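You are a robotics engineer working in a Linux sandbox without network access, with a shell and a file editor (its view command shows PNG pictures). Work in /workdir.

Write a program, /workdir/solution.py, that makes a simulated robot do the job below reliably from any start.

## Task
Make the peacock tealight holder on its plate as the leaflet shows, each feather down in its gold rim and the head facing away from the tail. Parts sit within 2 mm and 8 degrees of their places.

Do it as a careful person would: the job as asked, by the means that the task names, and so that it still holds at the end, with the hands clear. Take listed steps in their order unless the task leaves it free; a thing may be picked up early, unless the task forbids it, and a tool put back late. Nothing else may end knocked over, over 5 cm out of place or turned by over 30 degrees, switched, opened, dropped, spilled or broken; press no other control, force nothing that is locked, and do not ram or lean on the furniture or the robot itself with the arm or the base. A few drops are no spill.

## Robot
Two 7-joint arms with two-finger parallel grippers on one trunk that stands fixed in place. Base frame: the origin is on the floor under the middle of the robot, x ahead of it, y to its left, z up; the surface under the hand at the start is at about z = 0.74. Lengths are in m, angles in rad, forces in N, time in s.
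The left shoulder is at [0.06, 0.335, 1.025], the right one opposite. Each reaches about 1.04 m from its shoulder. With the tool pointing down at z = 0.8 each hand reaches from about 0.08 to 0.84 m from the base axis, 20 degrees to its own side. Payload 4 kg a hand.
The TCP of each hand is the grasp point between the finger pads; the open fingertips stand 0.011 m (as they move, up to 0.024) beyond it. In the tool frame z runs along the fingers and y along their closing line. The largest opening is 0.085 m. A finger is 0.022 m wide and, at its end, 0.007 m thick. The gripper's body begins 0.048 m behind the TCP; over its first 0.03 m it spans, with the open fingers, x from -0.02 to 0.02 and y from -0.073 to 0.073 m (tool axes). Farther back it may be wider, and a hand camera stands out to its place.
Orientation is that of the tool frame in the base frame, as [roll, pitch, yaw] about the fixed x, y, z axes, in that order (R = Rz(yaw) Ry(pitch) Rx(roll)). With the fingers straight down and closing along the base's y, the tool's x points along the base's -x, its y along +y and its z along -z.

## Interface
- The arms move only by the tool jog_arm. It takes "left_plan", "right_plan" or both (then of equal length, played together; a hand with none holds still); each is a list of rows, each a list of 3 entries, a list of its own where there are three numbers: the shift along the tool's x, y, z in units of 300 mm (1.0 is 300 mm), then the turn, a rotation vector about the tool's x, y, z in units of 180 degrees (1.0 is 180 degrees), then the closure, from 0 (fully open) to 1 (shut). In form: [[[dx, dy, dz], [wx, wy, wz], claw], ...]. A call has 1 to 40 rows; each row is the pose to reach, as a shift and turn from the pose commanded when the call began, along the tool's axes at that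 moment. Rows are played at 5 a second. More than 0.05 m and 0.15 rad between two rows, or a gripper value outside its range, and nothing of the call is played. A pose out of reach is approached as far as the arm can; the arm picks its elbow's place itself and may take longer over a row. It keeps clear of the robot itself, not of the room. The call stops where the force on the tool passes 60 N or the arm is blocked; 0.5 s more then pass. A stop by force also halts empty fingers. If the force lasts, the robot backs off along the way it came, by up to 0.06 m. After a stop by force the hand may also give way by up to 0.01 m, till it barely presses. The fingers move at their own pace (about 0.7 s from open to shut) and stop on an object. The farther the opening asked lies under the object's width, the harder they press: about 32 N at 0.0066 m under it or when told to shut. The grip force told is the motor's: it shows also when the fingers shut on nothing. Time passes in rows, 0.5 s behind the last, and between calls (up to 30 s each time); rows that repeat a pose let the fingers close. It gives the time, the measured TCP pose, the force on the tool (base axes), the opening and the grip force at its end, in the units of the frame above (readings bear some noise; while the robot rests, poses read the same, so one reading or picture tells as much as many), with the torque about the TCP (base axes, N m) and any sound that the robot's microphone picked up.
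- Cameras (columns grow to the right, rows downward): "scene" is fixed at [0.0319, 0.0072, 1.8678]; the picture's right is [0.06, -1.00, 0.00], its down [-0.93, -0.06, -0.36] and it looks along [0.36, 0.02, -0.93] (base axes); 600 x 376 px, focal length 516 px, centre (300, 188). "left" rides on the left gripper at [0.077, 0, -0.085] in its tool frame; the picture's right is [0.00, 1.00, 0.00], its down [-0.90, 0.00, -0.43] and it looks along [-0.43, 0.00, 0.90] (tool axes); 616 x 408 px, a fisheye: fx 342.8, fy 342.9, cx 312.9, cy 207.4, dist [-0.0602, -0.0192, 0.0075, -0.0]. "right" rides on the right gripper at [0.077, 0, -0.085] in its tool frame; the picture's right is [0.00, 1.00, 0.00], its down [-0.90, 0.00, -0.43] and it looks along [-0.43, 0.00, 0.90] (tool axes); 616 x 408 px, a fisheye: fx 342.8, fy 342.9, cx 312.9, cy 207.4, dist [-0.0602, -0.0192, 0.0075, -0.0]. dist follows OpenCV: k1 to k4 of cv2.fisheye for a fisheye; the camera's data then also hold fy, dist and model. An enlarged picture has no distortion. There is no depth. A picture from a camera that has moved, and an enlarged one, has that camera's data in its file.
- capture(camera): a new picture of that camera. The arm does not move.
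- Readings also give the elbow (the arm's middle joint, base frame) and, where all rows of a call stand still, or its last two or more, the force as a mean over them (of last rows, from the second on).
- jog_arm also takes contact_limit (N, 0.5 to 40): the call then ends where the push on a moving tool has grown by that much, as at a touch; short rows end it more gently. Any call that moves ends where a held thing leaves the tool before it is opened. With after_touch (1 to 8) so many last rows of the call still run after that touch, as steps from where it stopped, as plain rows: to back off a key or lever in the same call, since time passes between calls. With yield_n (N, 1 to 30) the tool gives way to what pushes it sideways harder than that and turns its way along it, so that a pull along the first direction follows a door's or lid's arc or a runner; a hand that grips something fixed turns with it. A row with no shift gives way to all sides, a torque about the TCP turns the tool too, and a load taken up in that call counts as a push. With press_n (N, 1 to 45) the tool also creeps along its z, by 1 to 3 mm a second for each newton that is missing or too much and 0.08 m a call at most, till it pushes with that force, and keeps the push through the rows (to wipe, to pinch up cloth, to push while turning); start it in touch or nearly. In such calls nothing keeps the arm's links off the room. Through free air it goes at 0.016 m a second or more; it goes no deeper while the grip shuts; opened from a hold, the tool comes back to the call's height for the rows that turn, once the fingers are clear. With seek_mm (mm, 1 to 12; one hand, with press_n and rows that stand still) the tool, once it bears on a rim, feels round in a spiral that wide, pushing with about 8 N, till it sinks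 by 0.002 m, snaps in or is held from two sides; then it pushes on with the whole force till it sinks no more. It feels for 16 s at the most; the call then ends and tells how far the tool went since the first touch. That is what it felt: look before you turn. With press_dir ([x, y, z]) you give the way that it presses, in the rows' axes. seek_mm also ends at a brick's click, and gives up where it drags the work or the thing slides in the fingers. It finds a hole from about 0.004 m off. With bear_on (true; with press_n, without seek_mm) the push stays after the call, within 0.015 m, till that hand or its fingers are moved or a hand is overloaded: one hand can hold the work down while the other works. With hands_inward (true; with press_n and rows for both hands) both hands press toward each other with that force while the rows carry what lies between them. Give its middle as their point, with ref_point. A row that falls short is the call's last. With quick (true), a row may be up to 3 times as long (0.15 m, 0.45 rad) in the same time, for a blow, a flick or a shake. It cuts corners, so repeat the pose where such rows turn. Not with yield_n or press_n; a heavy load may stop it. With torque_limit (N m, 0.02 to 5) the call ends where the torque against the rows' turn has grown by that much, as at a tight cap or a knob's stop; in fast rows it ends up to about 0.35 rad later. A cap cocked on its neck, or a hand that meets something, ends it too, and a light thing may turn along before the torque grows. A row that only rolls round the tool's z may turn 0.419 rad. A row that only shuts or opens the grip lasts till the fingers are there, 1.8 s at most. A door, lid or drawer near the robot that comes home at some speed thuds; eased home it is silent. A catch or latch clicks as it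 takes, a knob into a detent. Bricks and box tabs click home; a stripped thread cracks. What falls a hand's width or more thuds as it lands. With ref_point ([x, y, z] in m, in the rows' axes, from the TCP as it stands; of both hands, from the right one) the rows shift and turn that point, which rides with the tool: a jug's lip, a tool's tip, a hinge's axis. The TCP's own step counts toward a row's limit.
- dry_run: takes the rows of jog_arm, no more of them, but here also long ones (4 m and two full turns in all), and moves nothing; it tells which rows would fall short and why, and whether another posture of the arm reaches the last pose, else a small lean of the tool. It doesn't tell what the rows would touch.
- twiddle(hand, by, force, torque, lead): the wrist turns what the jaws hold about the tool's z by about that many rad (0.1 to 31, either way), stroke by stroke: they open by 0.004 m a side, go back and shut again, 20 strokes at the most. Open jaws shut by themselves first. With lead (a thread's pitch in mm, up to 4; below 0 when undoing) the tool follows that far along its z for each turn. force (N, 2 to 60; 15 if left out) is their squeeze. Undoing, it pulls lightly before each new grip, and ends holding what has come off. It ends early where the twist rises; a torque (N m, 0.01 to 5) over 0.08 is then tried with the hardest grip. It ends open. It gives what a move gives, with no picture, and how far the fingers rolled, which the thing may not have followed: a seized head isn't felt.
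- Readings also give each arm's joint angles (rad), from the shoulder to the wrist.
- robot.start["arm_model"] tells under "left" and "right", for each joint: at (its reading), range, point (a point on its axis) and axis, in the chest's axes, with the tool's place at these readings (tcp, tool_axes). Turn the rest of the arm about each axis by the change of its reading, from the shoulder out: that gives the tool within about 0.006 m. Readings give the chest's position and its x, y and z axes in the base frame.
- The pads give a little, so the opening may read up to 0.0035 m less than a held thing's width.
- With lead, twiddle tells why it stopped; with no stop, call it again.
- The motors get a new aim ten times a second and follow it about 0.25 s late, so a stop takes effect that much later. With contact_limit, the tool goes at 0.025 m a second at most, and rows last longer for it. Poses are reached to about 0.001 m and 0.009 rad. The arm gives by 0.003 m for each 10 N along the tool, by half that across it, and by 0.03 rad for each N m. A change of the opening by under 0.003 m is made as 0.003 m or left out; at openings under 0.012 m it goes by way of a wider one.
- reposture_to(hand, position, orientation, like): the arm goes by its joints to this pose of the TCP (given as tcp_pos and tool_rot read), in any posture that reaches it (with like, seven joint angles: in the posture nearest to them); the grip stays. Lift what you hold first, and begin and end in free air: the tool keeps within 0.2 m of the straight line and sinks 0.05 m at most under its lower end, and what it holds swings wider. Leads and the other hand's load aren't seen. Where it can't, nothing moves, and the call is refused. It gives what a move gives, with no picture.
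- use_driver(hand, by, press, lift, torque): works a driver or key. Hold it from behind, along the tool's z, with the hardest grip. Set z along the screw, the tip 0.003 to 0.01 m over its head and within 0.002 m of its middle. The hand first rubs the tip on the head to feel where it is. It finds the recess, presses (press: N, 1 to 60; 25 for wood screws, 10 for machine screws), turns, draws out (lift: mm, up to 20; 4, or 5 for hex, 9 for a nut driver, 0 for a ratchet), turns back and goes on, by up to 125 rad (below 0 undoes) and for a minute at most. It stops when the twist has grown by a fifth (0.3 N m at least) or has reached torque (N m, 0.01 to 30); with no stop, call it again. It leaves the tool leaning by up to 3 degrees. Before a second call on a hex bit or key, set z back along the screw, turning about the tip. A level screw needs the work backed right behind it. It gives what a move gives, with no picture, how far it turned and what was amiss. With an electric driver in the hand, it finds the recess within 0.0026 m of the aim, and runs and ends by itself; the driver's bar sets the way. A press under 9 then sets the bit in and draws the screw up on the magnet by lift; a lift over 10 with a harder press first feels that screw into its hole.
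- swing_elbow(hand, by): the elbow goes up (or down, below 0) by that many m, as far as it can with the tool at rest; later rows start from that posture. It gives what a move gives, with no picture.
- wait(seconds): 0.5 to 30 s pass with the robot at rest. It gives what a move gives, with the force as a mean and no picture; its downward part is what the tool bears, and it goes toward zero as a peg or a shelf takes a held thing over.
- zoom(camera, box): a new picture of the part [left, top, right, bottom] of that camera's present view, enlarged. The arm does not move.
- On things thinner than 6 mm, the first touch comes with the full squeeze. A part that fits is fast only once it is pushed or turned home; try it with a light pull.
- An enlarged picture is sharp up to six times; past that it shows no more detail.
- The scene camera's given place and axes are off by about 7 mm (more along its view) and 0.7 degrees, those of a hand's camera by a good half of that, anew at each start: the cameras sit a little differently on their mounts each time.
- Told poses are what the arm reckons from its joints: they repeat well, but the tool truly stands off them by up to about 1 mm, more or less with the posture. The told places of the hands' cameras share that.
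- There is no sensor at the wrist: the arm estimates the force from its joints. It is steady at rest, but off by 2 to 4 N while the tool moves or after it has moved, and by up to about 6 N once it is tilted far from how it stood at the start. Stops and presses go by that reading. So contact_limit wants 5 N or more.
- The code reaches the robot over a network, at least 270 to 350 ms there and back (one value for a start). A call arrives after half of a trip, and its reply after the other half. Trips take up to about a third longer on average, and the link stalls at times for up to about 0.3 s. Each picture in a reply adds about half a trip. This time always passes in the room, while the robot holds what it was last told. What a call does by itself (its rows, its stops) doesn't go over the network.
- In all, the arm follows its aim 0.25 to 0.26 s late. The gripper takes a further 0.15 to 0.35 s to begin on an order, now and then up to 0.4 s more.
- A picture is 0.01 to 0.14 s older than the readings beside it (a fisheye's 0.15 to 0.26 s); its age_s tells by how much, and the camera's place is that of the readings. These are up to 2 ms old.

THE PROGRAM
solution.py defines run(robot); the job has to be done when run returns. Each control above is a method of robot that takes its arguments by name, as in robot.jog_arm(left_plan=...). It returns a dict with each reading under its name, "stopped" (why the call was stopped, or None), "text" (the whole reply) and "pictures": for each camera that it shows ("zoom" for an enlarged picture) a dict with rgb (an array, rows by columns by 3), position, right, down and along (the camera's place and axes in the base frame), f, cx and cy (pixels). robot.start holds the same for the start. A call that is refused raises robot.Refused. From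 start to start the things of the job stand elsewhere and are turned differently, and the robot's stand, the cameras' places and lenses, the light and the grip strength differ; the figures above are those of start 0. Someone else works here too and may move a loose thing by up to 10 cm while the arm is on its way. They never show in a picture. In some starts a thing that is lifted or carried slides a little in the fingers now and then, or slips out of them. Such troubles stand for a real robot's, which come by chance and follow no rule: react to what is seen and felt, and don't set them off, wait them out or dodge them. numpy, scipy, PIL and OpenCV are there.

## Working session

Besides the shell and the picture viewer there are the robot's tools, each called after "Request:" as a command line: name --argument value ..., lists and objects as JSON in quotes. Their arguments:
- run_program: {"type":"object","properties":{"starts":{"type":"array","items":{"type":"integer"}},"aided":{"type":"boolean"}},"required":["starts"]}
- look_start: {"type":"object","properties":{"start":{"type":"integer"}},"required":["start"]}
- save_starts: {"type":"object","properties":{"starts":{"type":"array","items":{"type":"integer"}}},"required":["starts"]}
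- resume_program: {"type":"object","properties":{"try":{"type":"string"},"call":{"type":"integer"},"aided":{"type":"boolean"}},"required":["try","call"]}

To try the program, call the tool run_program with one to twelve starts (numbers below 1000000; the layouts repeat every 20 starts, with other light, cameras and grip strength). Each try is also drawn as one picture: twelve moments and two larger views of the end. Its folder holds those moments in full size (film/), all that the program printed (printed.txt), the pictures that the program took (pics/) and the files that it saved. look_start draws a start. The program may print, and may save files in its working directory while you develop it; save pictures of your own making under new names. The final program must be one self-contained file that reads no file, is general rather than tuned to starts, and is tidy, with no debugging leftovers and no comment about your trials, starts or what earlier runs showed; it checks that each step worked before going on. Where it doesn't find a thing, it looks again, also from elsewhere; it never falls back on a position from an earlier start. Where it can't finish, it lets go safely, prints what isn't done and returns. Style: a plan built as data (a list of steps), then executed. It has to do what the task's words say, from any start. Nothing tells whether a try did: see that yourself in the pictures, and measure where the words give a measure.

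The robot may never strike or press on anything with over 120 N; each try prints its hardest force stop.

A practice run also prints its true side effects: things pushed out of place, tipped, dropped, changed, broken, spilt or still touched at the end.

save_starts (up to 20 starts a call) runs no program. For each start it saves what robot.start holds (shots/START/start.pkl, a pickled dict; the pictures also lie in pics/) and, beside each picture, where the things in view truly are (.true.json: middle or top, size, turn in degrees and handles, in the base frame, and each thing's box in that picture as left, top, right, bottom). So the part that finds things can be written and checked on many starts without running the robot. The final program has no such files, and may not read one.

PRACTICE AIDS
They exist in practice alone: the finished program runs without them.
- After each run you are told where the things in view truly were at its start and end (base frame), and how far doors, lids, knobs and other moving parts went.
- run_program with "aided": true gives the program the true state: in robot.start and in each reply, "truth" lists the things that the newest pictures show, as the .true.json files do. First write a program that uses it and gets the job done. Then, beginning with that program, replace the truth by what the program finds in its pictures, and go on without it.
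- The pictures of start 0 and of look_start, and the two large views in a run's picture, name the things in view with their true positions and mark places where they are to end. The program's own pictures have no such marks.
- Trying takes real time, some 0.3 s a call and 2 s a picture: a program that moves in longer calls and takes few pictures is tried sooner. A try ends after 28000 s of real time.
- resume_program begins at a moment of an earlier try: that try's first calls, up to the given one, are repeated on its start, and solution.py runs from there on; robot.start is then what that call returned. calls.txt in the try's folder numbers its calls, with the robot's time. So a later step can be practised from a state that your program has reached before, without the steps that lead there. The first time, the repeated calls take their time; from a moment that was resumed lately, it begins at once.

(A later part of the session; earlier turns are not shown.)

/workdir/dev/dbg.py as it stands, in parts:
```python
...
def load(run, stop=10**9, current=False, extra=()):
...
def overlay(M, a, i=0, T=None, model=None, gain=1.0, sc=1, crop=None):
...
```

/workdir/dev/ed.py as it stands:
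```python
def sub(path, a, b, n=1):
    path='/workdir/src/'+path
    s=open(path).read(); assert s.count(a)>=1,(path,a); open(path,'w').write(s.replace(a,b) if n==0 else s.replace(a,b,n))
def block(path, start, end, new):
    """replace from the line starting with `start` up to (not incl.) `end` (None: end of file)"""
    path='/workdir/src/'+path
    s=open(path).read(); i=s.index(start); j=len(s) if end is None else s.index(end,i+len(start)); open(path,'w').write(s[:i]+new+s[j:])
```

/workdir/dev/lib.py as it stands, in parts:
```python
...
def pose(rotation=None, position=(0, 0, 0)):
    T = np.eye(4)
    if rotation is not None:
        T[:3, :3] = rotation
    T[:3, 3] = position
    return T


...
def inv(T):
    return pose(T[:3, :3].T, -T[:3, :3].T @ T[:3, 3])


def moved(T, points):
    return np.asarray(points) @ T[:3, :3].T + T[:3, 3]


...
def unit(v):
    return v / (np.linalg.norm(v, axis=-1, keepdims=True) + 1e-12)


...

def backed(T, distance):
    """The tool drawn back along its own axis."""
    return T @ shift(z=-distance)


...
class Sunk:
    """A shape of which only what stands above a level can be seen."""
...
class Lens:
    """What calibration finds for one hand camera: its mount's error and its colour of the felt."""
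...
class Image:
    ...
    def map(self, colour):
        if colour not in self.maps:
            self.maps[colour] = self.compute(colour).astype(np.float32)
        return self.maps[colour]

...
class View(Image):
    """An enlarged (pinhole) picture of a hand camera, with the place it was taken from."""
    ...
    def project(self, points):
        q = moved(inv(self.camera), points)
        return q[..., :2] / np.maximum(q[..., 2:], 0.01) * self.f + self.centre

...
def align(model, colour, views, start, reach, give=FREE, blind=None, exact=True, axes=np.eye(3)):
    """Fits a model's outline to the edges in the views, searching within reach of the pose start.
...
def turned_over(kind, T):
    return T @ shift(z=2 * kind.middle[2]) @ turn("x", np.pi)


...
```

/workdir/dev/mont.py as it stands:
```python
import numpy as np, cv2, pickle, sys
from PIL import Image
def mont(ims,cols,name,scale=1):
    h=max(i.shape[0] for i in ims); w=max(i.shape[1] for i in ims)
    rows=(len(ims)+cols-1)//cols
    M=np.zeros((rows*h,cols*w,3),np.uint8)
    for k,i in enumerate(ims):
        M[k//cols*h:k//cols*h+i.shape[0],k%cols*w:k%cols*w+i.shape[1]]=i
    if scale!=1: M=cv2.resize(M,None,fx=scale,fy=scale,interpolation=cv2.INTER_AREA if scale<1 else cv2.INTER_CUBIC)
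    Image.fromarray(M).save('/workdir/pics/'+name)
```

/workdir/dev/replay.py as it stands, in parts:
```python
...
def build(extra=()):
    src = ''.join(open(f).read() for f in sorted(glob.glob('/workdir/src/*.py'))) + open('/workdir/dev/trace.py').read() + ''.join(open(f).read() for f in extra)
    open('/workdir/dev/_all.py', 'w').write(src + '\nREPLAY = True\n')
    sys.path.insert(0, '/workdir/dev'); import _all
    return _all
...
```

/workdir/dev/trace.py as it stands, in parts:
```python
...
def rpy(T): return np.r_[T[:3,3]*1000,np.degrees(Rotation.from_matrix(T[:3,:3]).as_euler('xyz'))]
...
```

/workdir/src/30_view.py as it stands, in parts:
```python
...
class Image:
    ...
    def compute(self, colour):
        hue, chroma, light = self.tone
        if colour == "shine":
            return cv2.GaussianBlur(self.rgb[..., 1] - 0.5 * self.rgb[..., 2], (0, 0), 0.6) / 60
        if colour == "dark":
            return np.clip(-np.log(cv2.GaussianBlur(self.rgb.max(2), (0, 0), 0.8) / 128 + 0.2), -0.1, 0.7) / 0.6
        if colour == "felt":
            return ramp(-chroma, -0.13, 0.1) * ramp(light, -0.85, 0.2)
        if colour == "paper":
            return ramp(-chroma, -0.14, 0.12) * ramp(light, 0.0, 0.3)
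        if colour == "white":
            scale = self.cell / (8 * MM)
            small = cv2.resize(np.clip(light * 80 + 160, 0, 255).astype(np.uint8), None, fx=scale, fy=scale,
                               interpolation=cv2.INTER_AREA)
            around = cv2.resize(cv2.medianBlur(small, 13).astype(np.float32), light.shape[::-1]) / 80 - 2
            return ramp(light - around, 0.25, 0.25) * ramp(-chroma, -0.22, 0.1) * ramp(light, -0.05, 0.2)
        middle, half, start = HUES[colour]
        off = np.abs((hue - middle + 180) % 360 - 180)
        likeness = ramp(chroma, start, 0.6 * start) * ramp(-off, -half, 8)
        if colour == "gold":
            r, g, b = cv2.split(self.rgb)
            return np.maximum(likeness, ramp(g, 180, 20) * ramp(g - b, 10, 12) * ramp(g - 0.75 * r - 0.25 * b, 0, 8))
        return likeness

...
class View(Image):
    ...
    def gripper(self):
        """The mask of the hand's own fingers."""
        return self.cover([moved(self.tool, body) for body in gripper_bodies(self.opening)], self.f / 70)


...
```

```bash
cd /workdir && python - <<'E'
import pickle
D=pickle.load(open('runs/012_start11/log.pkl','rb'))
L=D['log']
for i,(n,k,r) in enumerate(L):
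    if i>len(L)-45 and n=='jog_arm' and not isinstance(r,str):
        side='left' if 'left_plan' in k else 'right'
        print(i,side,len(k[side+'_plan']),round(k[side+'_plan'][-1][2],3),k.get('contact_limit'),r[side+'_gripper_width'],r[side+'_gripper_force'],r[side+'_tcp_pos'],r[side+'_wrist_force'],r['stopped'])
E
```

```text
151 left 1 0.0 None 0.0853 0.1 [0.2815, -0.0685, 0.7947] [0.2, -0.8, 0.0] None
152 left 2 0.191 None 0.0692 0.1 [0.2816, -0.0684, 0.7946] [0.1, -0.7, 0.0] None
154 left 1 0.191 None 0.0692 0.1 [0.2832, -0.0692, 0.7832] [0.5, 0.1, 1.4] None
155 left 5 0.191 7.0 0.0692 0.1 [0.2896, -0.0694, 0.7703] [0.4, 0.8, -0.1] None
156 left 2 0.367 None 0.0548 3.0 [0.2895, -0.0696, 0.7708] [0.6, 0.7, 0.4] None
157 left 2 0.191 None 0.0688 0.0 [0.2895, -0.0695, 0.7708] [0.6, 0.6, 0.2] None
158 left 1 0.191 None 0.0688 0.0 [0.2791, -0.069, 0.7952] [-0.8, -0.4, 1.3] None
159 left 1 0.191 None 0.0688 0.0 [0.2794, -0.0697, 0.815] [-0.3, 0.2, 1.4] None
161 left 2 0.0 None 0.0853 0.0 [0.2639, -0.0325, 0.8561] [0.5, -0.3, 1.9] None
167 left 1 0.0 None 0.0853 0.1 [0.2802, -0.0696, 0.7946] [0.6, -0.7, 1.8] None
168 left 2 0.191 None 0.0692 0.1 [0.2802, -0.0697, 0.7944] [0.6, -0.8, 1.7] None
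170 left 1 0.191 None 0.0692 0.0 [0.2838, -0.0696, 0.7837] [0.7, 1.0, 1.0] None
171 left 5 0.191 7.0 0.0692 0.0 [0.2892, -0.0696, 0.7706] [0.9, 0.3, -0.8] None
172 left 2 0.367 None 0.0548 3.1 [0.2892, -0.0702, 0.771] [0.7, 0.1, -0.6] stopped in row 2 (left hand): the held thing left the tool; the commanded pose is now the measured one
173 left 2 0.191 None 0.0688 0.1 [0.2892, -0.0702, 0.7711] [0.5, 0.1, -1.3] None
174 left 1 0.191 None 0.0688 0.1 [0.2795, -0.0697, 0.7956] [0.7, 0.4, 0.3] None
175 left 1 0.191 None 0.0688 0.1 [0.2803, -0.0698, 0.8155] [0.0, 1.4, 1.2] None
184 right 2 0.191 None 0.0688 0.0 [0.4603, -0.3473, 0.7975] [-0.5, 0.3, 0.4] None
186 right 1 0.191 None 0.0688 0.0 [0.4603, -0.3474, 0.7856] [-0.6, 1.0, 1.4] None
187 right 5 0.191 7.0 0.0688 0.0 [0.461, -0.3472, 0.7727] [0.2, 0.7, 2.7] None
188 right 2 0.367 None 0.0548 3.1 [0.4609, -0.3472, 0.7731] [-0.2, 0.6, 3.7] None
189 right 2 0.191 None 0.0688 0.0 [0.4609, -0.3472, 0.7731] [-0.1, 0.5, 2.5] None
190 right 1 0.191 None 0.0688 0.0 [0.4615, -0.347, 0.7981] [-0.3, 0.6, 1.2] None
```

```bash
cd /workdir && cat > dev/t13.py <<'E'
from dbg import *
ims=[]
for run in ['012_start0','012_start1','012_start5','012_start11']:
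    M,R,A,B=load(run)
    seen=0
    last=-10
    for a in A:
        if a['who']=='measure_load' and a['args'][4]<0.004:
            if a['call']-last>6:
                ims.append(cv2.resize(overlay(M,a,0,T=a['start'],gain=1.5,crop=110),(300,300)))
            last=a['call']
    print(run,len(ims), a['views'][0].raw.shape, a['views'][0].cell)
mont(ims[:20],5,'m.png')
E
cd dev && time python t13.py 2>&1 | tail -20
```

```text
small green feather in inner rim 1: the small green feather has moved in the fingers
small green feather in inner rim 1: the small green feather has moved in the fingers
small green feather in inner rim 1: the small green feather has moved in the fingers
Not done: small green feather in inner rim 1; large teal feather in outer rim 1; purple bangle at the post's foot; gold bangle halfway up the post; purple bangle at the post's top; candle cup in the post; tealight in the cup; peacock head in its socket
calls 147 sim 328 cpu 42 real 18
012_start1 9 (616, 616, 3) 0.00023383267561636714
small green feather in inner rim 1: the small green feather has moved in the fingers
small green feather in inner rim 1: the small green feather has moved in the fingers
small green feather in inner rim 1: it does not sit right
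Not done: small green feather in inner rim 1; large teal feather in outer rim 1; purple bangle at the post's foot; gold bangle halfway up the post; purple bangle at the post's top; candle cup in the post; tealight in the cup; peacock head in its socket
calls 143 sim 356 cpu 61 real 19
012_start5 12 (616, 616, 3) 0.00023456170331656088
large teal feather in outer rim 1: it does not sit right
purple bangle at the post's foot: the fingers did not close on the purple bangle
purple bangle at the post's foot: the fingers did not close on the purple bangle
purple bangle at the post's foot: the fingers did not close on the purple bangle
purple bangle at the post's foot: the fingers did not close on the purple bangle
Not done: purple bangle at the post's foot; gold bangle halfway up the post; purple bangle at the post's top; candle cup in the post; tealight in the cup; peacock head in its socket
calls 192 sim 456 cpu 88 real 27
012_start11 15 (616, 616, 3) 0.0001619997322233232
real	1m28.864s
user	1m26.536s
sys	0m2.245s
```

View /workdir/pics/m.png

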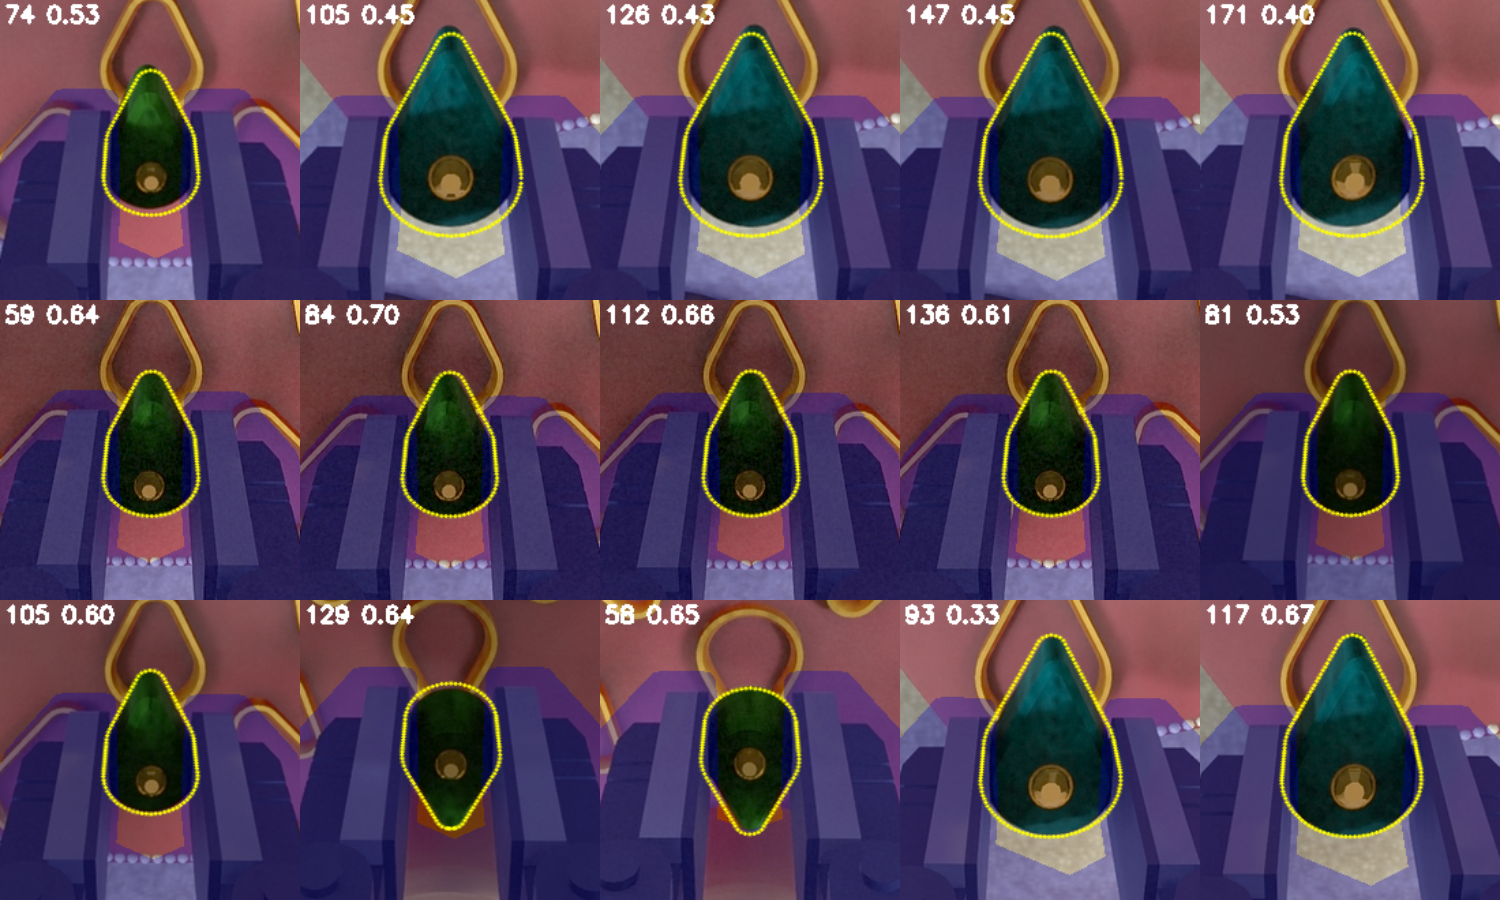

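```bash
cd /workdir && python - <<'E'
import json,glob
f=sorted(glob.glob('shots/0/**/*.true.json',recursive=True))
print(f)
d=json.load(open(f[0]))
print(json.dumps(d)[:2500])
E
grep -v "^      " runs/012_start0/trace.txt | cut -c1-220 | head -40
```

```text
['shots/0/pics/000_left.true.json', 'shots/0/pics/000_right.true.json', 'shots/0/pics/000_scene.true.json']
{"time_s": 0.0, "things": [{"name": "peacock plate", "centre": [0.412, 0.025, 0.772], "size": [0.25, 0.215, 0.042], "yaw": -90.0, "tilt": 0, "foot_top_z": [0.751, 0.793], "box": [-39, -7, 70, 179]}, {"name": "purple silk bangle", "centre": [0.254, -0.163, 0.756], "size": [0.063, 0.063, 0.01], "yaw": 89.0, "tilt": 0, "foot_top_z": [0.751, 0.761]}, {"name": "gold silk bangle", "centre": [0.373, -0.188, 0.756], "size": [0.063, 0.063, 0.01], "yaw": -2.0, "tilt": 0, "foot_top_z": [0.751, 0.761]}, {"name": "purple silk bangle", "centre": [0.497, -0.361, 0.745], "size": [0.063, 0.063, 0.01], "yaw": -144.0, "tilt": 0, "foot_top_z": [0.74, 0.75]}, {"name": "candle cup", "centre": [0.235, -0.047, 0.757], "size": [0.045, 0.045, 0.021], "yaw": -100.0, "tilt": 22, "foot_top_z": [0.738, 0.777]}, {"name": "tealight", "centre": [0.533, -0.16, 0.759], "size": [0.038, 0.038, 0.016], "yaw": -172.0, "tilt": 0, "foot_top_z": [0.751, 0.767], "box": [-39, 172, -27, 195]}, {"name": "peacock head", "centre": [0.405, -0.365, 0.78], "size": [0.023, 0.028, 0.081], "yaw": 1.0, "tilt": 0, "foot_top_z": [0.74, 0.821]}, {"name": "large teal feather", "centre": [0.459, 0.187, 0.757], "size": [0.035, 0.024, 0.012], "yaw": -48.0, "tilt": 0, "foot_top_z": [0.751, 0.763], "box": [41, 104, 61, 132]}, {"name": "large blue feather", "centre": [0.538, 0.264, 0.757], "size": [0.035, 0.024, 0.012], "yaw": 10.0, "tilt": 0, "foot_top_z": [0.751, 0.763],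 "box": [94, 155, 115, 187]}, {"name": "large teal feather", "centre": [0.28, 0.414, 0.746], "size": [0.035, 0.024, 0.012], "yaw": -98.0, "tilt": 0, "foot_top_z": [0.74, 0.752], "box": [195, -81, 239, -54]}, {"name": "large blue feather", "centre": [0.232, 0.014, 0.749], "size": [0.035, 0.024, 0.012], "yaw": 94.0, "tilt": 90, "foot_top_z": [0.731, 0.768]}, {"name": "large teal feather", "centre": [0.336, 0.409, 0.746], "size": [0.035, 0.024, 0.012], "yaw": 32.0, "tilt": 0, "foot_top_z": [0.74, 0.752], "box": [193, -40, 230, -5]}, {"name": "large blue feather", "centre": [0.305, 0.329, 0.757], "size": [0.035, 0.024, 0.012], "yaw": 123.0, "tilt": 0, "foot_top_z": [0.751, 0.763], "box": [124, -52, 160, -19]}, {"name": "large teal feather", "centre": [0.347, 0.224, 0.757], "size": [0.035, 0.024, 0.012], "yaw": 65.0, "tilt": 0, "foot_top_z": [0.751, 0.763], "box": [50, 9, 85, 44]}, {"name": "small green feather", "centre": [0.255, 0.125, 0.757], "size": [0.023, 0.016, 0.012], "yaw": -32.0, "tilt": 0, "foot_top_z": [0.751, 0.763], "box": [17, -27, 42, 4]}, {
[  20     79] survey plate [392.  24. 763.   0.   0.   4.] mat [394.1  26.2 751.    0.    0.    0.5] leaflet [612.8  82.1 740.    0.    0.   -9.6] grey [array([171., 169., 143.]), array([158., 150., 125.])]
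[  27    110] calibrate [395.   24.5 764.    0.    0.   -0.3] misfit 0.8 mount [-1.8 -3.1  1.1  4.8  0.6 -1.1] 
[  37    167] calibrate [394.2  25.4 762.7   0.    0.    0.1] misfit 1.0 mount [ 0.1 -0.8  0.7 -1.1 -1.8 -0.4] 
[  44    182] examine right peacock head [ 429.1 -380.5  747. ] s0.80 n2 -> peacock head [ 405.6 -361.2  740.3   -0.    -0.   -87.8] s0.65 n1 
[  49    191] examine right small green feather [254.2 126.8 758. ] s0.80 n5 -> small green feather [258.2 122.3 751.3  -0.    0.  148.7] s0.79 n1 
[  49    191] choose_grasp right w16 gap3.5 lean0 cost-1.8 [  0.    0.   28.7 180.    0.    0. ] tool [258.2 122.3 780.1 180.    0.  148.7] 
[  52    199] pick TROUBLE the small green feather is no longer where it was
[  52    199] attempt TROUBLE the small green feather is no longer where it was
[  58    209] examine right small green feather [355.3 266.1 758. ] s0.80 n5 -> small green feather [359.7 265.1 751.3  -0.   -0.  168.3] s0.71 n1 
[  63    215] examine right large teal feather [350.2 224.2 758.3] s0.80 n7 -> large teal feather [ 350.   228.2  751.3   -0.     0.  -115.4] s0.98 n1 
[  63    215] choose_grasp right w16 gap3.5 lean0 cost-1.8 [  0.    0.   28.7 180.    0.    0. ] tool [359.7 265.1 780.1 180.   -0.  168.3] 
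[  70    228] pick pre s0.99/99 d[-0.2 -0.1  0.   0.  -0.   0.6] opening 15.0 load [  0.5   0.   28.7 180.    0.    0. ] 
[  74    233] measure_load firm s0.53/21 d[ 0.7  0.  -0.  -0.   0.   2.7] slid s0.83/35 d[-2.1  0.1 -3.   0.2 10.   2. ] 
[  74    233] track_plate True s1.00/216 d[ 1.6 -0.5 -0.   0.   0.  -0.3] 
[  76    235] measure_load firm s0.77/33 d[ 0.1 -0.   0.   0.   0.   0.2] slid s0.72/31 d[ 0.2  0.   0.3 -0.   0.   0.2] 
[  76    235] track_plate True s1.00/160 d[-0.1 -0.3  0.  -0.  -0.   0. ] 
[  76    235] line_up True off [ 1.2  0.7  6.5 -0.3 -0.2 -0.1] aim-tcp [ 0.4  0.2 -0.2] 
[  77    238] insert True off [ 1.2  0.3 -0.  -0.3 -0.2 -0. ] force [-0.2  0.5 -0.1] 
[  84    248] track_plate True s1.00/611 d[-0.2  0.2 -0.   0.   0.  -0. ] 
[  84    248] inspect small green feather in inner rim 1: True [ 0.4 -0.4 -0.   0.   0.   1.3] 0.72 1.00 1.00 0.90 0.91 0.86 
[  84    248] attempt ==== small green feather in inner rim 1 True 
[  89    257] examine right large teal feather [459.1 183.1 758.3] s0.80 n8 -> large teal feather [462.9 181.4 751.3  -0.    0.  131.6] s0.92 n1 
[  94    264] examine right small green feather [432.4 234.3 758.3] s0.80 n9 -> small green feather [430.3 232.3 751.9   1.6  -3.8  40.4] s0.74 n1 
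[  94    264] choose_grasp right w24 gap3.5 lean0 cost-1.8 [  0.    0.   28.4 180.    0.    0. ] tool [462.9 181.4 779.8 180.    0.  131.6] 
[ 101    280] pick pre s0.80/110 d[-0.2 -0.2  0.   0.   0.  -0. ] opening 22.4 load [  0.    0.   28.3 180.    0.    0. ] 
[ 105    286] measure_load firm s0.45/34 d[ 1.  -0.1 -0.   0.   0.   1.2] slid s0.70/57 d[-2.   0.2 -4.6 -0.2 -6.6  4. ] 
[ 106    288] line_up TROUBLE the large teal feather has moved in the fingers
[ 106    288] insert TROUBLE the large teal feather has moved in the fingers
[ 106    288] attempt TROUBLE the large teal feather has moved in the fingers
[ 111    296] lay_down large teal feather [ 324.3 -124.1  752.    -0.1    0.    89.6] s0.80 n2 
[ 117    303] examine right large teal feather [ 324.3 -124.1  752.    -0.1    0.    89.6] s0.80 n2 -> large teal feather [ 324.9 -123.9  751.3    0.    -0.    90.4] s0.84 n1 
[ 117    303] choose_grasp right w24 gap3.5 lean0 cost-1.8 [  0.    0.   28.4 180.    0.    0. ] tool [ 324.9 -123.9  779.8 -180.    -0.    90.4] 
[ 124    316] pick pre s0.79/109 d[-0.2  0.1  0.   0.   0.   0. ] opening 22.4 load [ -0.    0.   28.2 180.    0.    0. ] 
[ 126    317] measure_load firm s0.43/32 d[ 1.  -0.1 -0.   0.   0.  -0.9] slid s0.68/52 d[-3.4  0.1 -6.  -0.1 -4.   2. ] 
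[ 127    319] line_up TROUBLE the large teal feather has moved in the fingers
[ 127    319] insert TROUBLE the large teal feather has moved in the fingers
[ 127    319] attempt TROUBLE the large teal feather has moved in the fingers
[ 132    328] lay_down large teal feather [ 325.2 -124.6  751.6    0.     0.    89.6] s0.80 n2 
[ 138    334] examine right large teal feather [ 325.2 -124.6  751.6    0.     0.    89.6] s0.80 n2 -> large teal feather [ 325.6 -124.3  751.3    0.    -0.    88.5] s0.94 n1 
[ 138    334] choose_grasp right w24 gap3.5 lean0 cost-1.8 [  0.    0.   28.4 180.    0.    0. ] tool [ 325.6 -124.3  779.8 -180.    -0.    88.5] 
```

```bash
cd /workdir && cat > dev/t14.py <<'E'
from dbg import *
D=[]
for run in ['012_start0','012_start1','012_start5','012_start11']:
    M,R,A,B=load(run)
    last=-10
    for a in A:
        if a['who']=='measure_load' and a['args'][4]<0.004:
            if a['call']-last>6:
                v=a['views'][0]
                D.append(dict(run=run,call=a['call'],pic=v.picture,mount=v.lens.mount,grey=v.lens.grey,opening=v.opening,distance=v.distance,start=a['start'],colour=a['colour']))
            last=a['call']
pickle.dump(D,open('inhand.pkl','wb'))
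E
cd dev && python t14.py >/dev/null 2>&1; cat > t15.py <<'E'
from dbg import *
M=build()
D=pickle.load(open('inhand.pkl','rb'))
ims=[]
for d in D[::2]:
    v=M.View(d['pic'],M.Lens(d['mount'],d['grey']),d['opening'],d['distance'])
    c=np.round(v.project(M.moved(d['start'],(0.003,0,0.006)))).astype(int)
    r=int(0.028/v.cell)
    cut=lambda im: cv2.resize(im[max(c[1]-r,0):c[1]+r,max(c[0]-r,0):c[0]+r],(250,250))
    R_=cv2.GaussianBlur(v.rgb[...,0],(0,0),1)
    g=lambda m: np.dstack([np.clip(m*255,0,255).astype(np.uint8)]*3)
    ims+= [cut(g(v.map(d['colour']))), cut(g(np.clip(-np.log(R_/128+0.05),0,2.5)/2.5)), cut(cv2.applyColorMap(np.clip(R_*2,0,255).astype(np.uint8),cv2.COLORMAP_JET)[...,::-1].copy())]
mont(ims,6,'m.png')
E
python t15.py
```

```text
(no output)
```

View /workdir/pics/m.png

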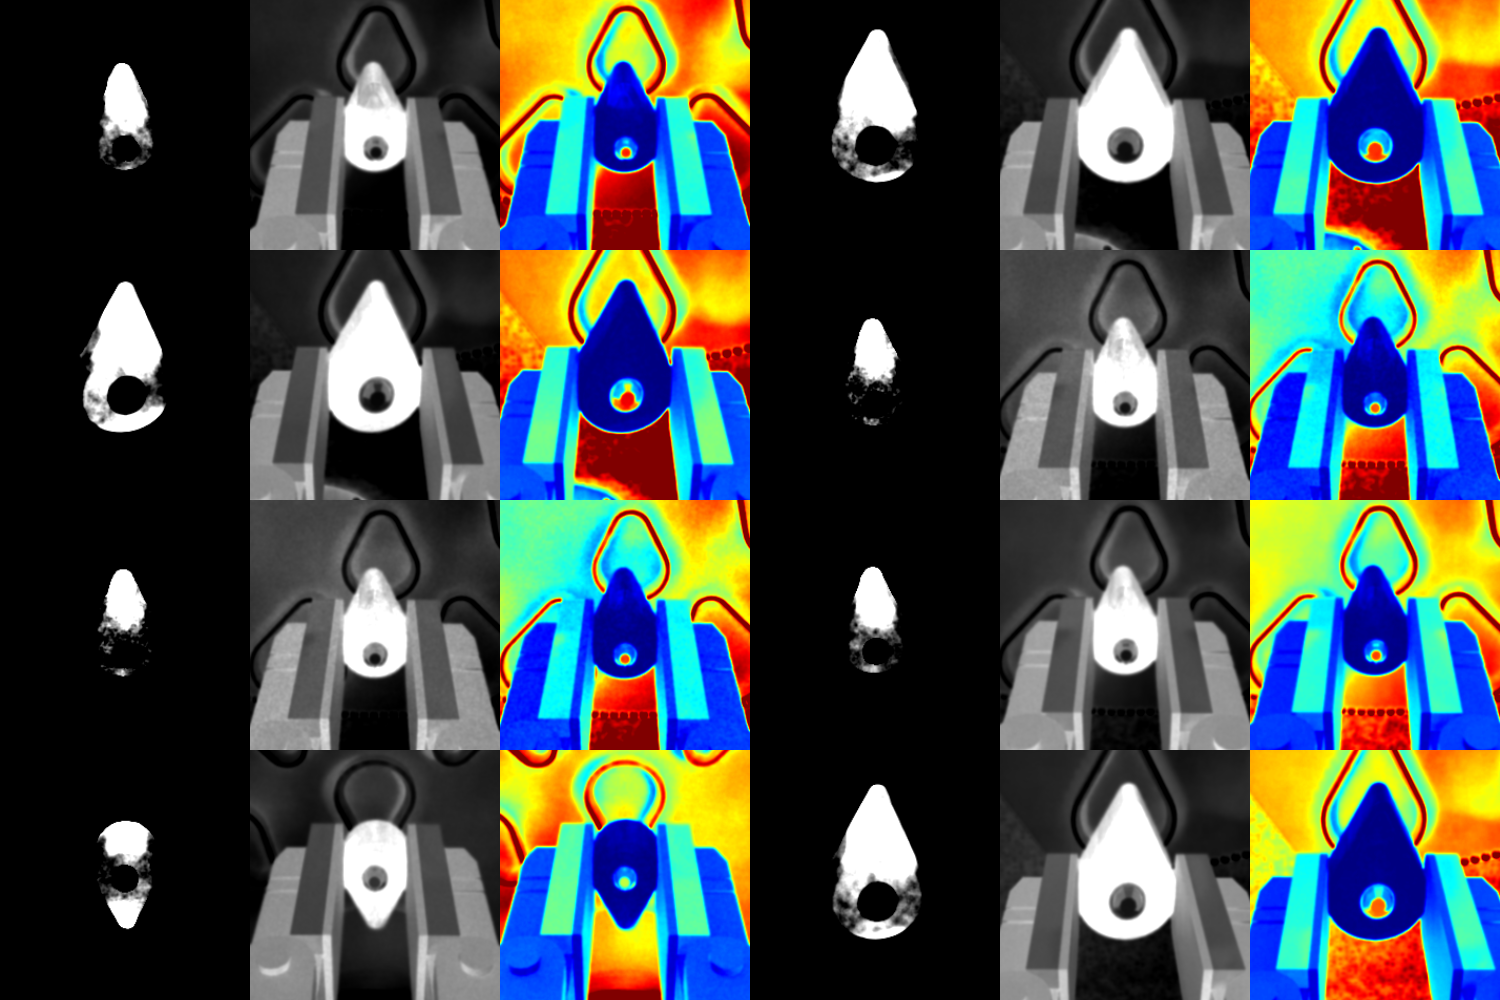

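```bash
cd /workdir/dev && python - <<'E'
from ed import *
sub('30_view.py','''        if colour == "felt":''','''        if colour == "shade":
            return np.clip(-np.log(cv2.GaussianBlur(self.rgb[..., 0], (0, 0), 0.8) / 128 + 0.12), 0.3, 2) / 2
        if colour == "felt":''')
E
cat > t16.py <<'E'
from dbg import *
M=build()
D=pickle.load(open('inhand.pkl','rb'))
ims=[]
for d in D:
    v=M.View(d['pic'],M.Lens(d['mount'],d['grey']),d['opening'],d['distance'])
    kind={'green':M.GREEN,'teal':M.TEAL}[d['colour']]
    s=d['start']; z=s[:3,2]; x=M.unit(np.cross(v.tool[:3,1],z))
    o=dict(blind=M.View.gripper,axes=np.c_[x,np.cross(z,x),z])
    firm=M.align(kind.shape,'shade',[v],s,0.003,(0.003,1e-3,1e-5,1e-4,1e-4,0.2),**o)
    slid=M.align(kind.shape,'shade',[v],s,0.007,(0.01,1e-3,0.01,0.01,0.3,0.3),**o)
    noz=M.align(kind.shape,'shade',[v],s,0.007,(0.01,1e-3,0.01,1e-4,1e-4,0.3),**o)
    print(d['run'],d['call'],*['%.2f/%d %s'%(f.support,f.count,M.rpy(M.inv(s)@f.pose)) for f in (firm,noz,slid)])
    a=dict(views=[v],fit=firm,masks=[v.gripper()],model=kind.shape,colour='x',call=d['call'])
    ims.append(cv2.resize(overlay(M,a,0,gain=1.5,crop=110,sc=2),(375,375)))
mont(ims[:12],4,'m.png')
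E
python t16.py
```

```text
012_start0 74 0.78/32 [ 1.1  0.8 -0.  -0.  -0.  -0.1] 0.91/39 [-0.8  0.3 -2.6 -0.   0.   1.3] 0.95/40 [-2.1  0.2 -3.   0.1  9.8  1.6]
012_start0 105 0.66/50 [ 0.9  0.2 -0.  -0.   0.   0.1] 0.93/69 [-0.7  0.2 -3.2 -0.   0.   0.3] 1.00/75 [-2.5  0.1 -4.9  0.   8.9  0.5]
012_start0 126 0.68/52 [ 0.9 -0.2  0.   0.   0.  -0.4] 0.92/66 [-0.4 -0.3 -2.8  0.   0.  -0.4] 1.00/75 [-2.5 -0.1 -4.7 -0.1 10.4 -1.6]
012_start0 147 0.57/43 [ 0.7 -0.  -0.   0.   0.  -1.3] 0.93/68 [-0.5 -0.3 -2.6  0.   0.  -0.5] 1.00/75 [-2.6 -0.2 -4.5 -0.1 10.3 -1.4]
012_start0 171 0.45/35 [-0.2  0.4  0.  -0.   0.  -0.4] 0.80/61 [-3.3  0.5 -6.1  0.   0.  -0.9] 1.00/76 [-4.9  0.6 -7.2 -0.4 13.5 -2.8]
012_start1 59 0.86/37 [-0.3  0.5 -0.  -0.  -0.  -2.9] 1.00/43 [-1.5  0.2 -1.5 -0.   0.  -1.5] 1.00/44 [-2.8  0.2 -2.3 -0.1  6.5 -1.4]
012_start1 84 0.91/40 [-0.3  0.6 -0.  -0.  -0.   0.7] 0.96/43 [-1.2  0.3 -1.2 -0.   0.   1.6] 0.96/43 [-2.3  0.3 -1.8  0.1  6.7  2. ]
012_start1 112 0.86/37 [-0.3  0.6 -0.  -0.  -0.  -0.8] 0.95/41 [-1.5  0.3 -1.5 -0.   0.   0.4] 0.95/42 [-2.7  0.2 -2.3  0.1  6.9  0.9]
012_start1 136 0.86/38 [-0.3  0.5 -0.  -0.  -0.   0.3] 0.98/44 [-1.4  0.3 -1.3 -0.   0.   1. ] 0.96/43 [-2.5  0.2 -2.   0.1  6.5  1.5]
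012_start5 81 0.73/32 [-0.5 -0.5 -0.   0.  -0.   0.6] 0.98/45 [-2.2 -0.2 -2.6  0.   0.  -1.2] 0.98/44 [-3.2 -0.2 -3.1 -0.1  7.  -1.5]
012_start5 105 0.73/32 [ 0.1  0.6 -0.  -0.  -0.   0.1] 0.96/43 [-1.7  0.2 -2.6  0.   0.   1.5] 0.96/44 [-2.8  0.1 -3.1  0.1  7.1  2. ]
012_start5 129 0.64/30 [-0.1  0.1 -0.  -0.  -0.  -0. ] 1.00/47 [ 3.4  0.1 -3.6 -0.  -0.   0.5] 1.00/43 [ 4.4  0.1 -4.8 -0.  -3.1  0.5]
012_start11 58 0.81/26 [-0.3  0.3 -0.  -0.   0.   1.5] 1.00/37 [ 1.3  0.2 -2.7 -0.  -0.   0.3] 1.00/37 [ 2.2  0.1 -3.7 -0.  -3.7  0.6]
012_start11 93 0.56/44 [-0.8  0.2  0.   0.   0.  -1.9] 0.95/71 [-2.1 -0.3 -2.9  0.   0.  -0.5] 1.00/77 [-3.8 -0.3 -4.5 -0.1  9.1 -1.6]
012_start11 117 0.84/63 [-0.1  0.5 -0.   0.   0.  -2.6] 0.94/72 [-0.9  0.1 -1.1  0.   0.  -1.9] 1.00/77 [-2.5 -0.  -2.4 -0.2 10.2 -2.1]
```

View /workdir/pics/m.png

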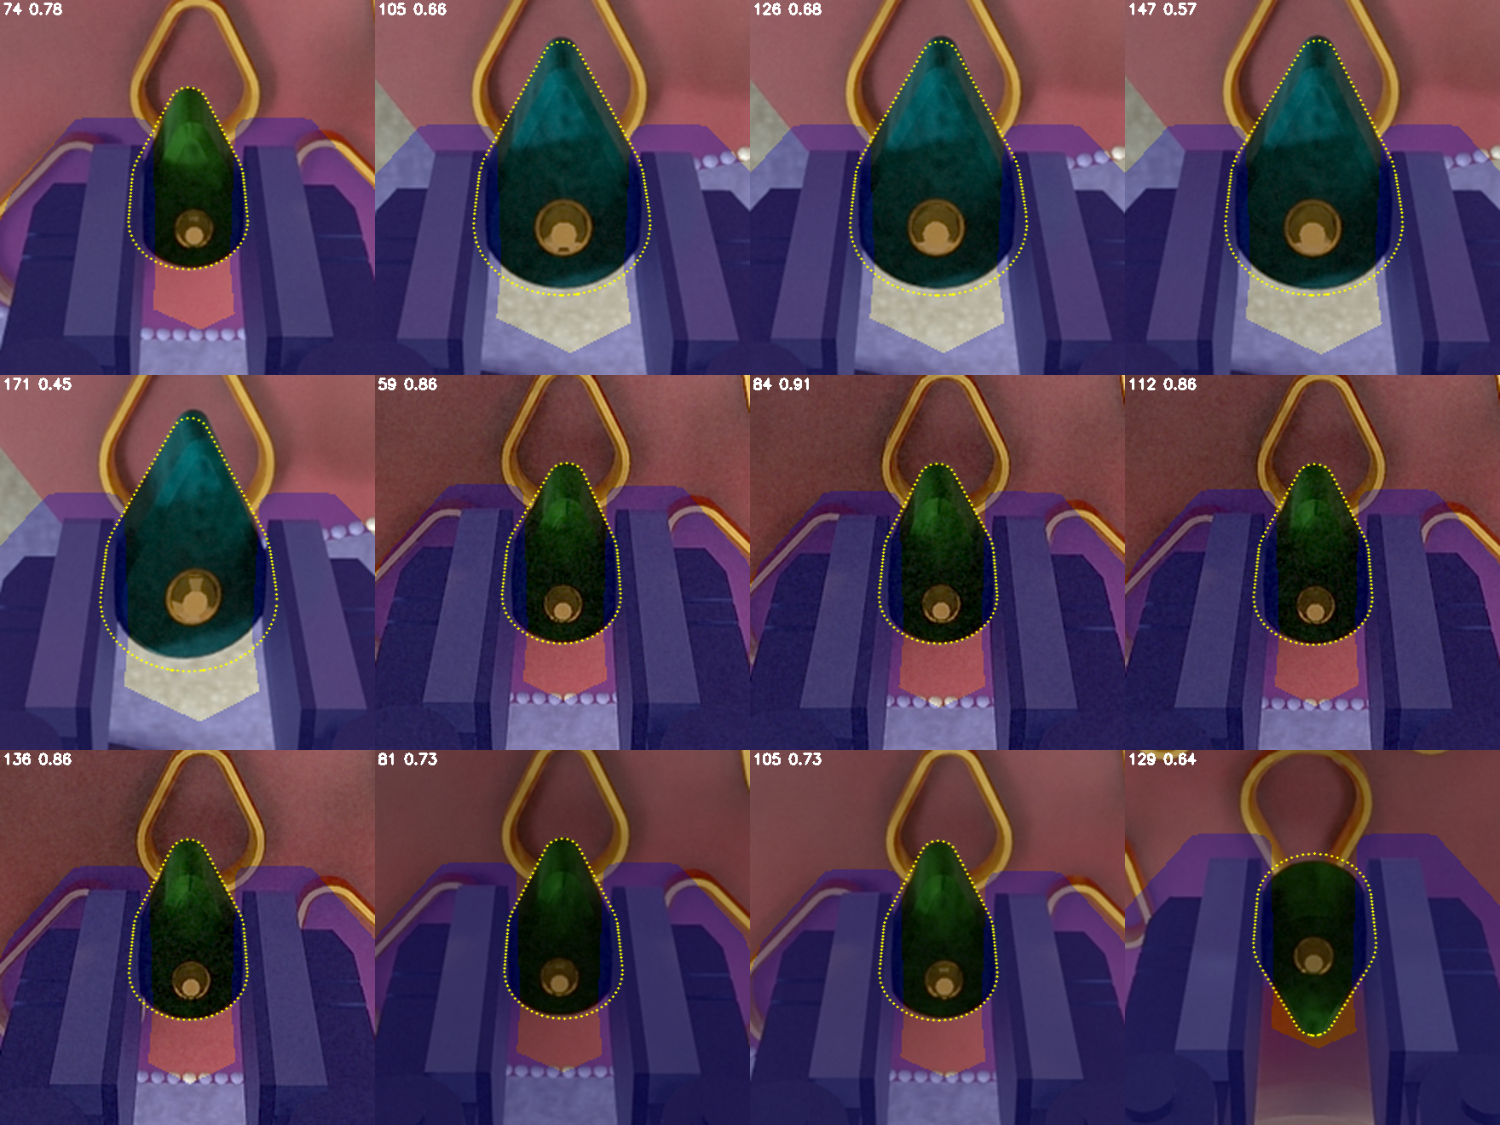

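```bash
cd /workdir/dev && cat > t17.py <<'E'
from dbg import *
import inspect
D=[]
for run in ['012_start0','012_start1','012_start5','012_start11']:
    M,R,A,B=load(run)
    by={}
    for a in A:
        if a['who']=='fit_part' and a['colour'] in('green','teal','blue') and len(getattr(a['model'],'shape',a['model']).pieces)==1:
            if a['call'] not in by or a['fit'].support>by[a['call']]['fit'].support: by[a['call']]=a
    for a in by.values():
        D.append(dict(run=run,call=a['call'],views=[(v.picture,v.lens.mount,v.lens.grey,v.opening,v.distance) for v in a['views']],start=a['start'],pose=a['fit'].pose,support=a['fit'].support,colour=a['colour'],sunk=hasattr(a['model'],'level'),plate=B.world.plate,table=B.world.table))
pickle.dump(D,open('feathers.pkl','wb'))
E
python t17.py >/dev/null 2>&1; cat > t18.py <<'E'
from dbg import *
M=build()
D=pickle.load(open('feathers.pkl','rb'))
ims=[]
for d in D:
    vs=[M.View(p,M.Lens(m,g),o,di) for p,m,g,o,di in d['views']]
    kind={'green':M.GREEN,'teal':M.TEAL,'blue':M.BLUE}[d['colour']]
    s=d['pose']; model=M.Sunk(kind.shape,d['plate'][2,3]+0.0045) if d['sunk'] else kind.shape
    if s[2,2]<-0.9: s=M.turned_over(kind,s)
    o=dict(blind=M.View.gripper)
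    out=[]
    for col in (d['colour'],'shade'):
        f=M.align(model,col,vs,s,0.003,**o)
        g=M.align(model,col,vs,s,0.003,(0.01,0.01,0.01,1e-4,1e-4,0.3),**o)
        out.append('%.2f z%5.1f | %.2f z%5.1f r%5.1f p%5.1f'%(g.support,g.pose[2,3]*1000,f.support,f.pose[2,3]*1000,*M.rpy(f.pose)[3:5]))
    print(d['run'],d['call'],d['colour'],len(vs),'S' if d['sunk'] else ' ',' || '.join(out))
E
python t18.py
```

```text
012_start0 43 blue 2   0.36 z777.6 | 0.36 z777.9 r-21.0 p 60.5 || 0.34 z777.4 | 0.35 z777.5 r-20.3 p 60.1
012_start0 48 green 2   0.79 z751.2 | 0.78 z751.3 r -1.1 p -0.5 || 0.79 z751.2 | 0.78 z751.1 r  0.5 p  0.5
012_start0 52 green 1   0.00 z751.3 | 0.00 z751.3 r -0.0 p  0.0 || 0.00 z751.3 | 0.00 z751.3 r -0.0 p  0.0
012_start0 57 green 2   0.72 z751.4 | 0.71 z751.5 r -0.3 p -3.6 || 0.72 z751.3 | 0.69 z751.2 r  0.2 p -2.8
012_start0 62 teal 2   0.99 z751.6 | 0.98 z751.6 r -0.3 p  0.3 || 1.00 z751.6 | 1.00 z751.6 r -0.3 p  0.3
012_start0 66 green 1   0.99 z751.4 | 0.99 z751.4 r  0.0 p -0.3 || 0.75 z751.4 | 0.75 z751.4 r  0.0 p -0.2
012_start0 84 green 2 S 0.75 z763.5 | 0.90 z763.5 r -3.5 p -7.5 || 0.60 z763.8 | 0.59 z764.7 r-10.6 p-10.0
012_start0 88 teal 2   0.93 z750.7 | 0.92 z750.7 r -2.4 p  0.2 || 0.95 z750.7 | 0.95 z750.7 r -2.4 p  0.1
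012_start0 93 green 2   0.76 z751.8 | 0.74 z751.9 r  1.6 p -3.8 || 0.73 z751.8 | 0.68 z751.5 r  0.4 p -1.2
012_start0 97 teal 1   0.80 z751.4 | 0.80 z751.3 r  0.1 p -1.7 || 0.80 z751.4 | 0.80 z751.4 r -0.0 p -0.2
012_start0 116 teal 2   0.86 z751.3 | 0.85 z751.3 r -2.8 p -0.9 || 0.87 z751.3 | 0.88 z751.3 r -2.8 p -0.9
012_start0 120 teal 1   0.75 z746.0 | 0.80 z751.7 r -0.0 p -0.3 || 0.93 z751.7 | 0.93 z751.7 r -0.0 p -0.0
012_start0 137 teal 2   0.95 z751.7 | 0.94 z751.7 r -1.9 p -0.9 || 0.97 z751.7 | 0.97 z751.7 r -1.9 p -0.6
012_start0 141 teal 1   0.74 z745.5 | 0.80 z751.6 r -0.1 p -0.1 || 0.94 z751.5 | 0.94 z751.6 r -0.0 p -0.1
012_start0 161 teal 2   0.60 z753.7 | 0.60 z753.7 r -7.9 p -1.6 || 0.59 z753.7 | 0.58 z753.7 r -8.1 p -2.1
012_start0 165 teal 1   0.84 z751.7 | 1.00 z751.6 r -0.2 p -0.2 || 0.80 z751.8 | 1.00 z751.6 r -0.2 p -0.2
012_start0 183 teal 2 S 0.74 z765.1 | 0.73 z765.1 r  3.2 p -7.7 || 0.72 z765.1 | 0.71 z765.1 r  3.2 p -7.8
012_start1 43 blue 2   0.40 z802.4 | 0.43 z802.3 r 75.6 p 66.8 || 0.39 z802.2 | 0.43 z802.5 r 76.5 p 67.6
012_start1 48 green 2   0.99 z751.9 | 0.99 z751.9 r  0.3 p  0.2 || 0.95 z751.9 | 0.95 z751.9 r  0.3 p  0.2
012_start1 52 green 1   0.97 z751.4 | 0.97 z751.5 r -0.1 p -0.7 || 0.77 z751.5 | 0.77 z751.5 r -0.2 p -0.8
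012_start1 73 green 2   1.00 z751.4 | 1.00 z751.4 r  0.3 p  0.1 || 0.98 z751.4 | 0.98 z751.4 r  0.3 p  0.1
012_start1 78 green 1   1.00 z751.4 | 1.00 z751.4 r  0.3 p  0.4 || 0.84 z751.5 | 0.84 z751.4 r  0.2 p  0.2
012_start1 102 green 2   1.00 z751.1 | 1.00 z751.1 r  0.2 p  0.1 || 0.99 z751.1 | 0.99 z751.1 r  0.2 p  0.1
012_start1 106 green 1   1.00 z751.8 | 1.00 z751.8 r  0.1 p  0.1 || 0.81 z751.8 | 0.82 z751.8 r  0.0 p -0.2
012_start1 126 green 2   1.00 z751.8 | 1.00 z751.8 r -0.2 p -0.1 || 0.99 z751.8 | 0.99 z751.8 r -0.2 p -0.1
012_start1 130 green 1   1.00 z751.6 | 1.00 z751.6 r -0.0 p -0.5 || 0.85 z751.5 | 0.85 z751.5 r  0.0 p -0.2
012_start5 43 blue 2   0.49 z784.8 | 0.51 z784.6 r 74.4 p-59.1 || 0.48 z784.4 | 0.48 z784.7 r 76.4 p-60.4
012_start5 48 green 2   0.92 z748.2 | 0.94 z748.1 r-90.3 p 26.7 || 0.90 z748.2 | 0.90 z748.2 r-90.3 p 26.7
012_start5 56 green 1   0.87 z748.0 | 0.93 z745.0 r-88.5 p 23.7 || 0.64 z747.5 | 0.71 z744.4 r-88.4 p 23.6
012_start5 71 green 2   1.00 z750.6 | 1.00 z750.6 r -0.2 p -0.3 || 0.99 z750.6 | 0.99 z750.6 r -0.2 p -0.3
012_start5 75 green 1   1.00 z750.5 | 1.00 z750.5 r  0.0 p -0.2 || 0.66 z750.5 | 0.68 z750.5 r  0.2 p -0.7
012_start5 95 green 2   1.00 z750.2 | 1.00 z750.2 r -0.5 p -0.0 || 0.95 z750.2 | 0.95 z750.2 r -0.6 p -0.1
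012_start5 99 green 1   1.00 z750.7 | 1.00 z750.7 r  0.1 p  0.3 || 0.73 z750.7 | 0.73 z750.7 r  0.1 p  0.0
012_start5 119 green 2   0.92 z750.1 | 0.93 z750.1 r  2.4 p  1.2 || 0.92 z750.1 | 0.92 z750.1 r  2.3 p  1.2
012_start5 123 green 1   1.00 z750.4 | 1.00 z750.4 r -0.1 p  0.1 || 0.92 z750.4 | 0.93 z750.4 r  0.0 p  0.0
012_start5 141 green 2 S 0.97 z764.6 | 0.97 z764.6 r -1.0 p 10.1 || 0.86 z764.6 | 0.86 z764.6 r -0.7 p 10.0
012_start11 46 green 2   1.00 z750.9 | 1.00 z750.9 r  0.0 p  0.0 || 1.00 z750.9 | 1.00 z750.9 r  0.0 p  0.0
012_start11 50 green 1   0.98 z752.0 | 0.98 z752.0 r  0.0 p  0.1 || 0.84 z752.0 | 0.85 z752.0 r -0.1 p -0.0
012_start11 70 green 2 S 0.93 z763.7 | 0.94 z763.7 r -0.4 p -0.3 || 0.75 z763.7 | 0.69 z764.7 r-16.3 p  1.6
012_start11 74 teal 2   0.90 z751.9 | 0.90 z751.9 r  0.6 p  0.2 || 0.98 z751.9 | 0.97 z751.9 r  0.9 p  0.2
012_start11 79 green 2   0.79 z750.8 | 0.79 z750.8 r -0.5 p -0.0 || 0.79 z750.8 | 0.79 z750.8 r -0.4 p  0.0
012_start11 85 teal 1   0.88 z750.6 | 0.88 z750.6 r -0.0 p -0.1 || 0.93 z750.6 | 0.93 z750.6 r -0.0 p -0.1
012_start11 103 teal 2 S 0.93 z763.3 | 0.95 z763.3 r  4.0 p -1.9 || 0.93 z763.3 | 0.93 z763.2 r  3.9 p -0.5
012_start11 107 teal 2 S 0.97 z763.2 | 0.98 z763.2 r  0.7 p -7.2 || 0.97 z763.2 | 0.97 z763.2 r  0.7 p -7.2
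012_start11 111 teal 1 S 0.96 z764.2 | 1.00 z764.3 r  1.6 p -8.0 || 0.85 z764.1 | 0.87 z766.6 r  5.2 p-12.1
012_start11 127 teal 2 S 0.90 z762.6 | 0.91 z762.6 r  1.5 p -2.4 || 0.91 z762.6 | 0.81 z762.6 r  0.9 p -1.9
```

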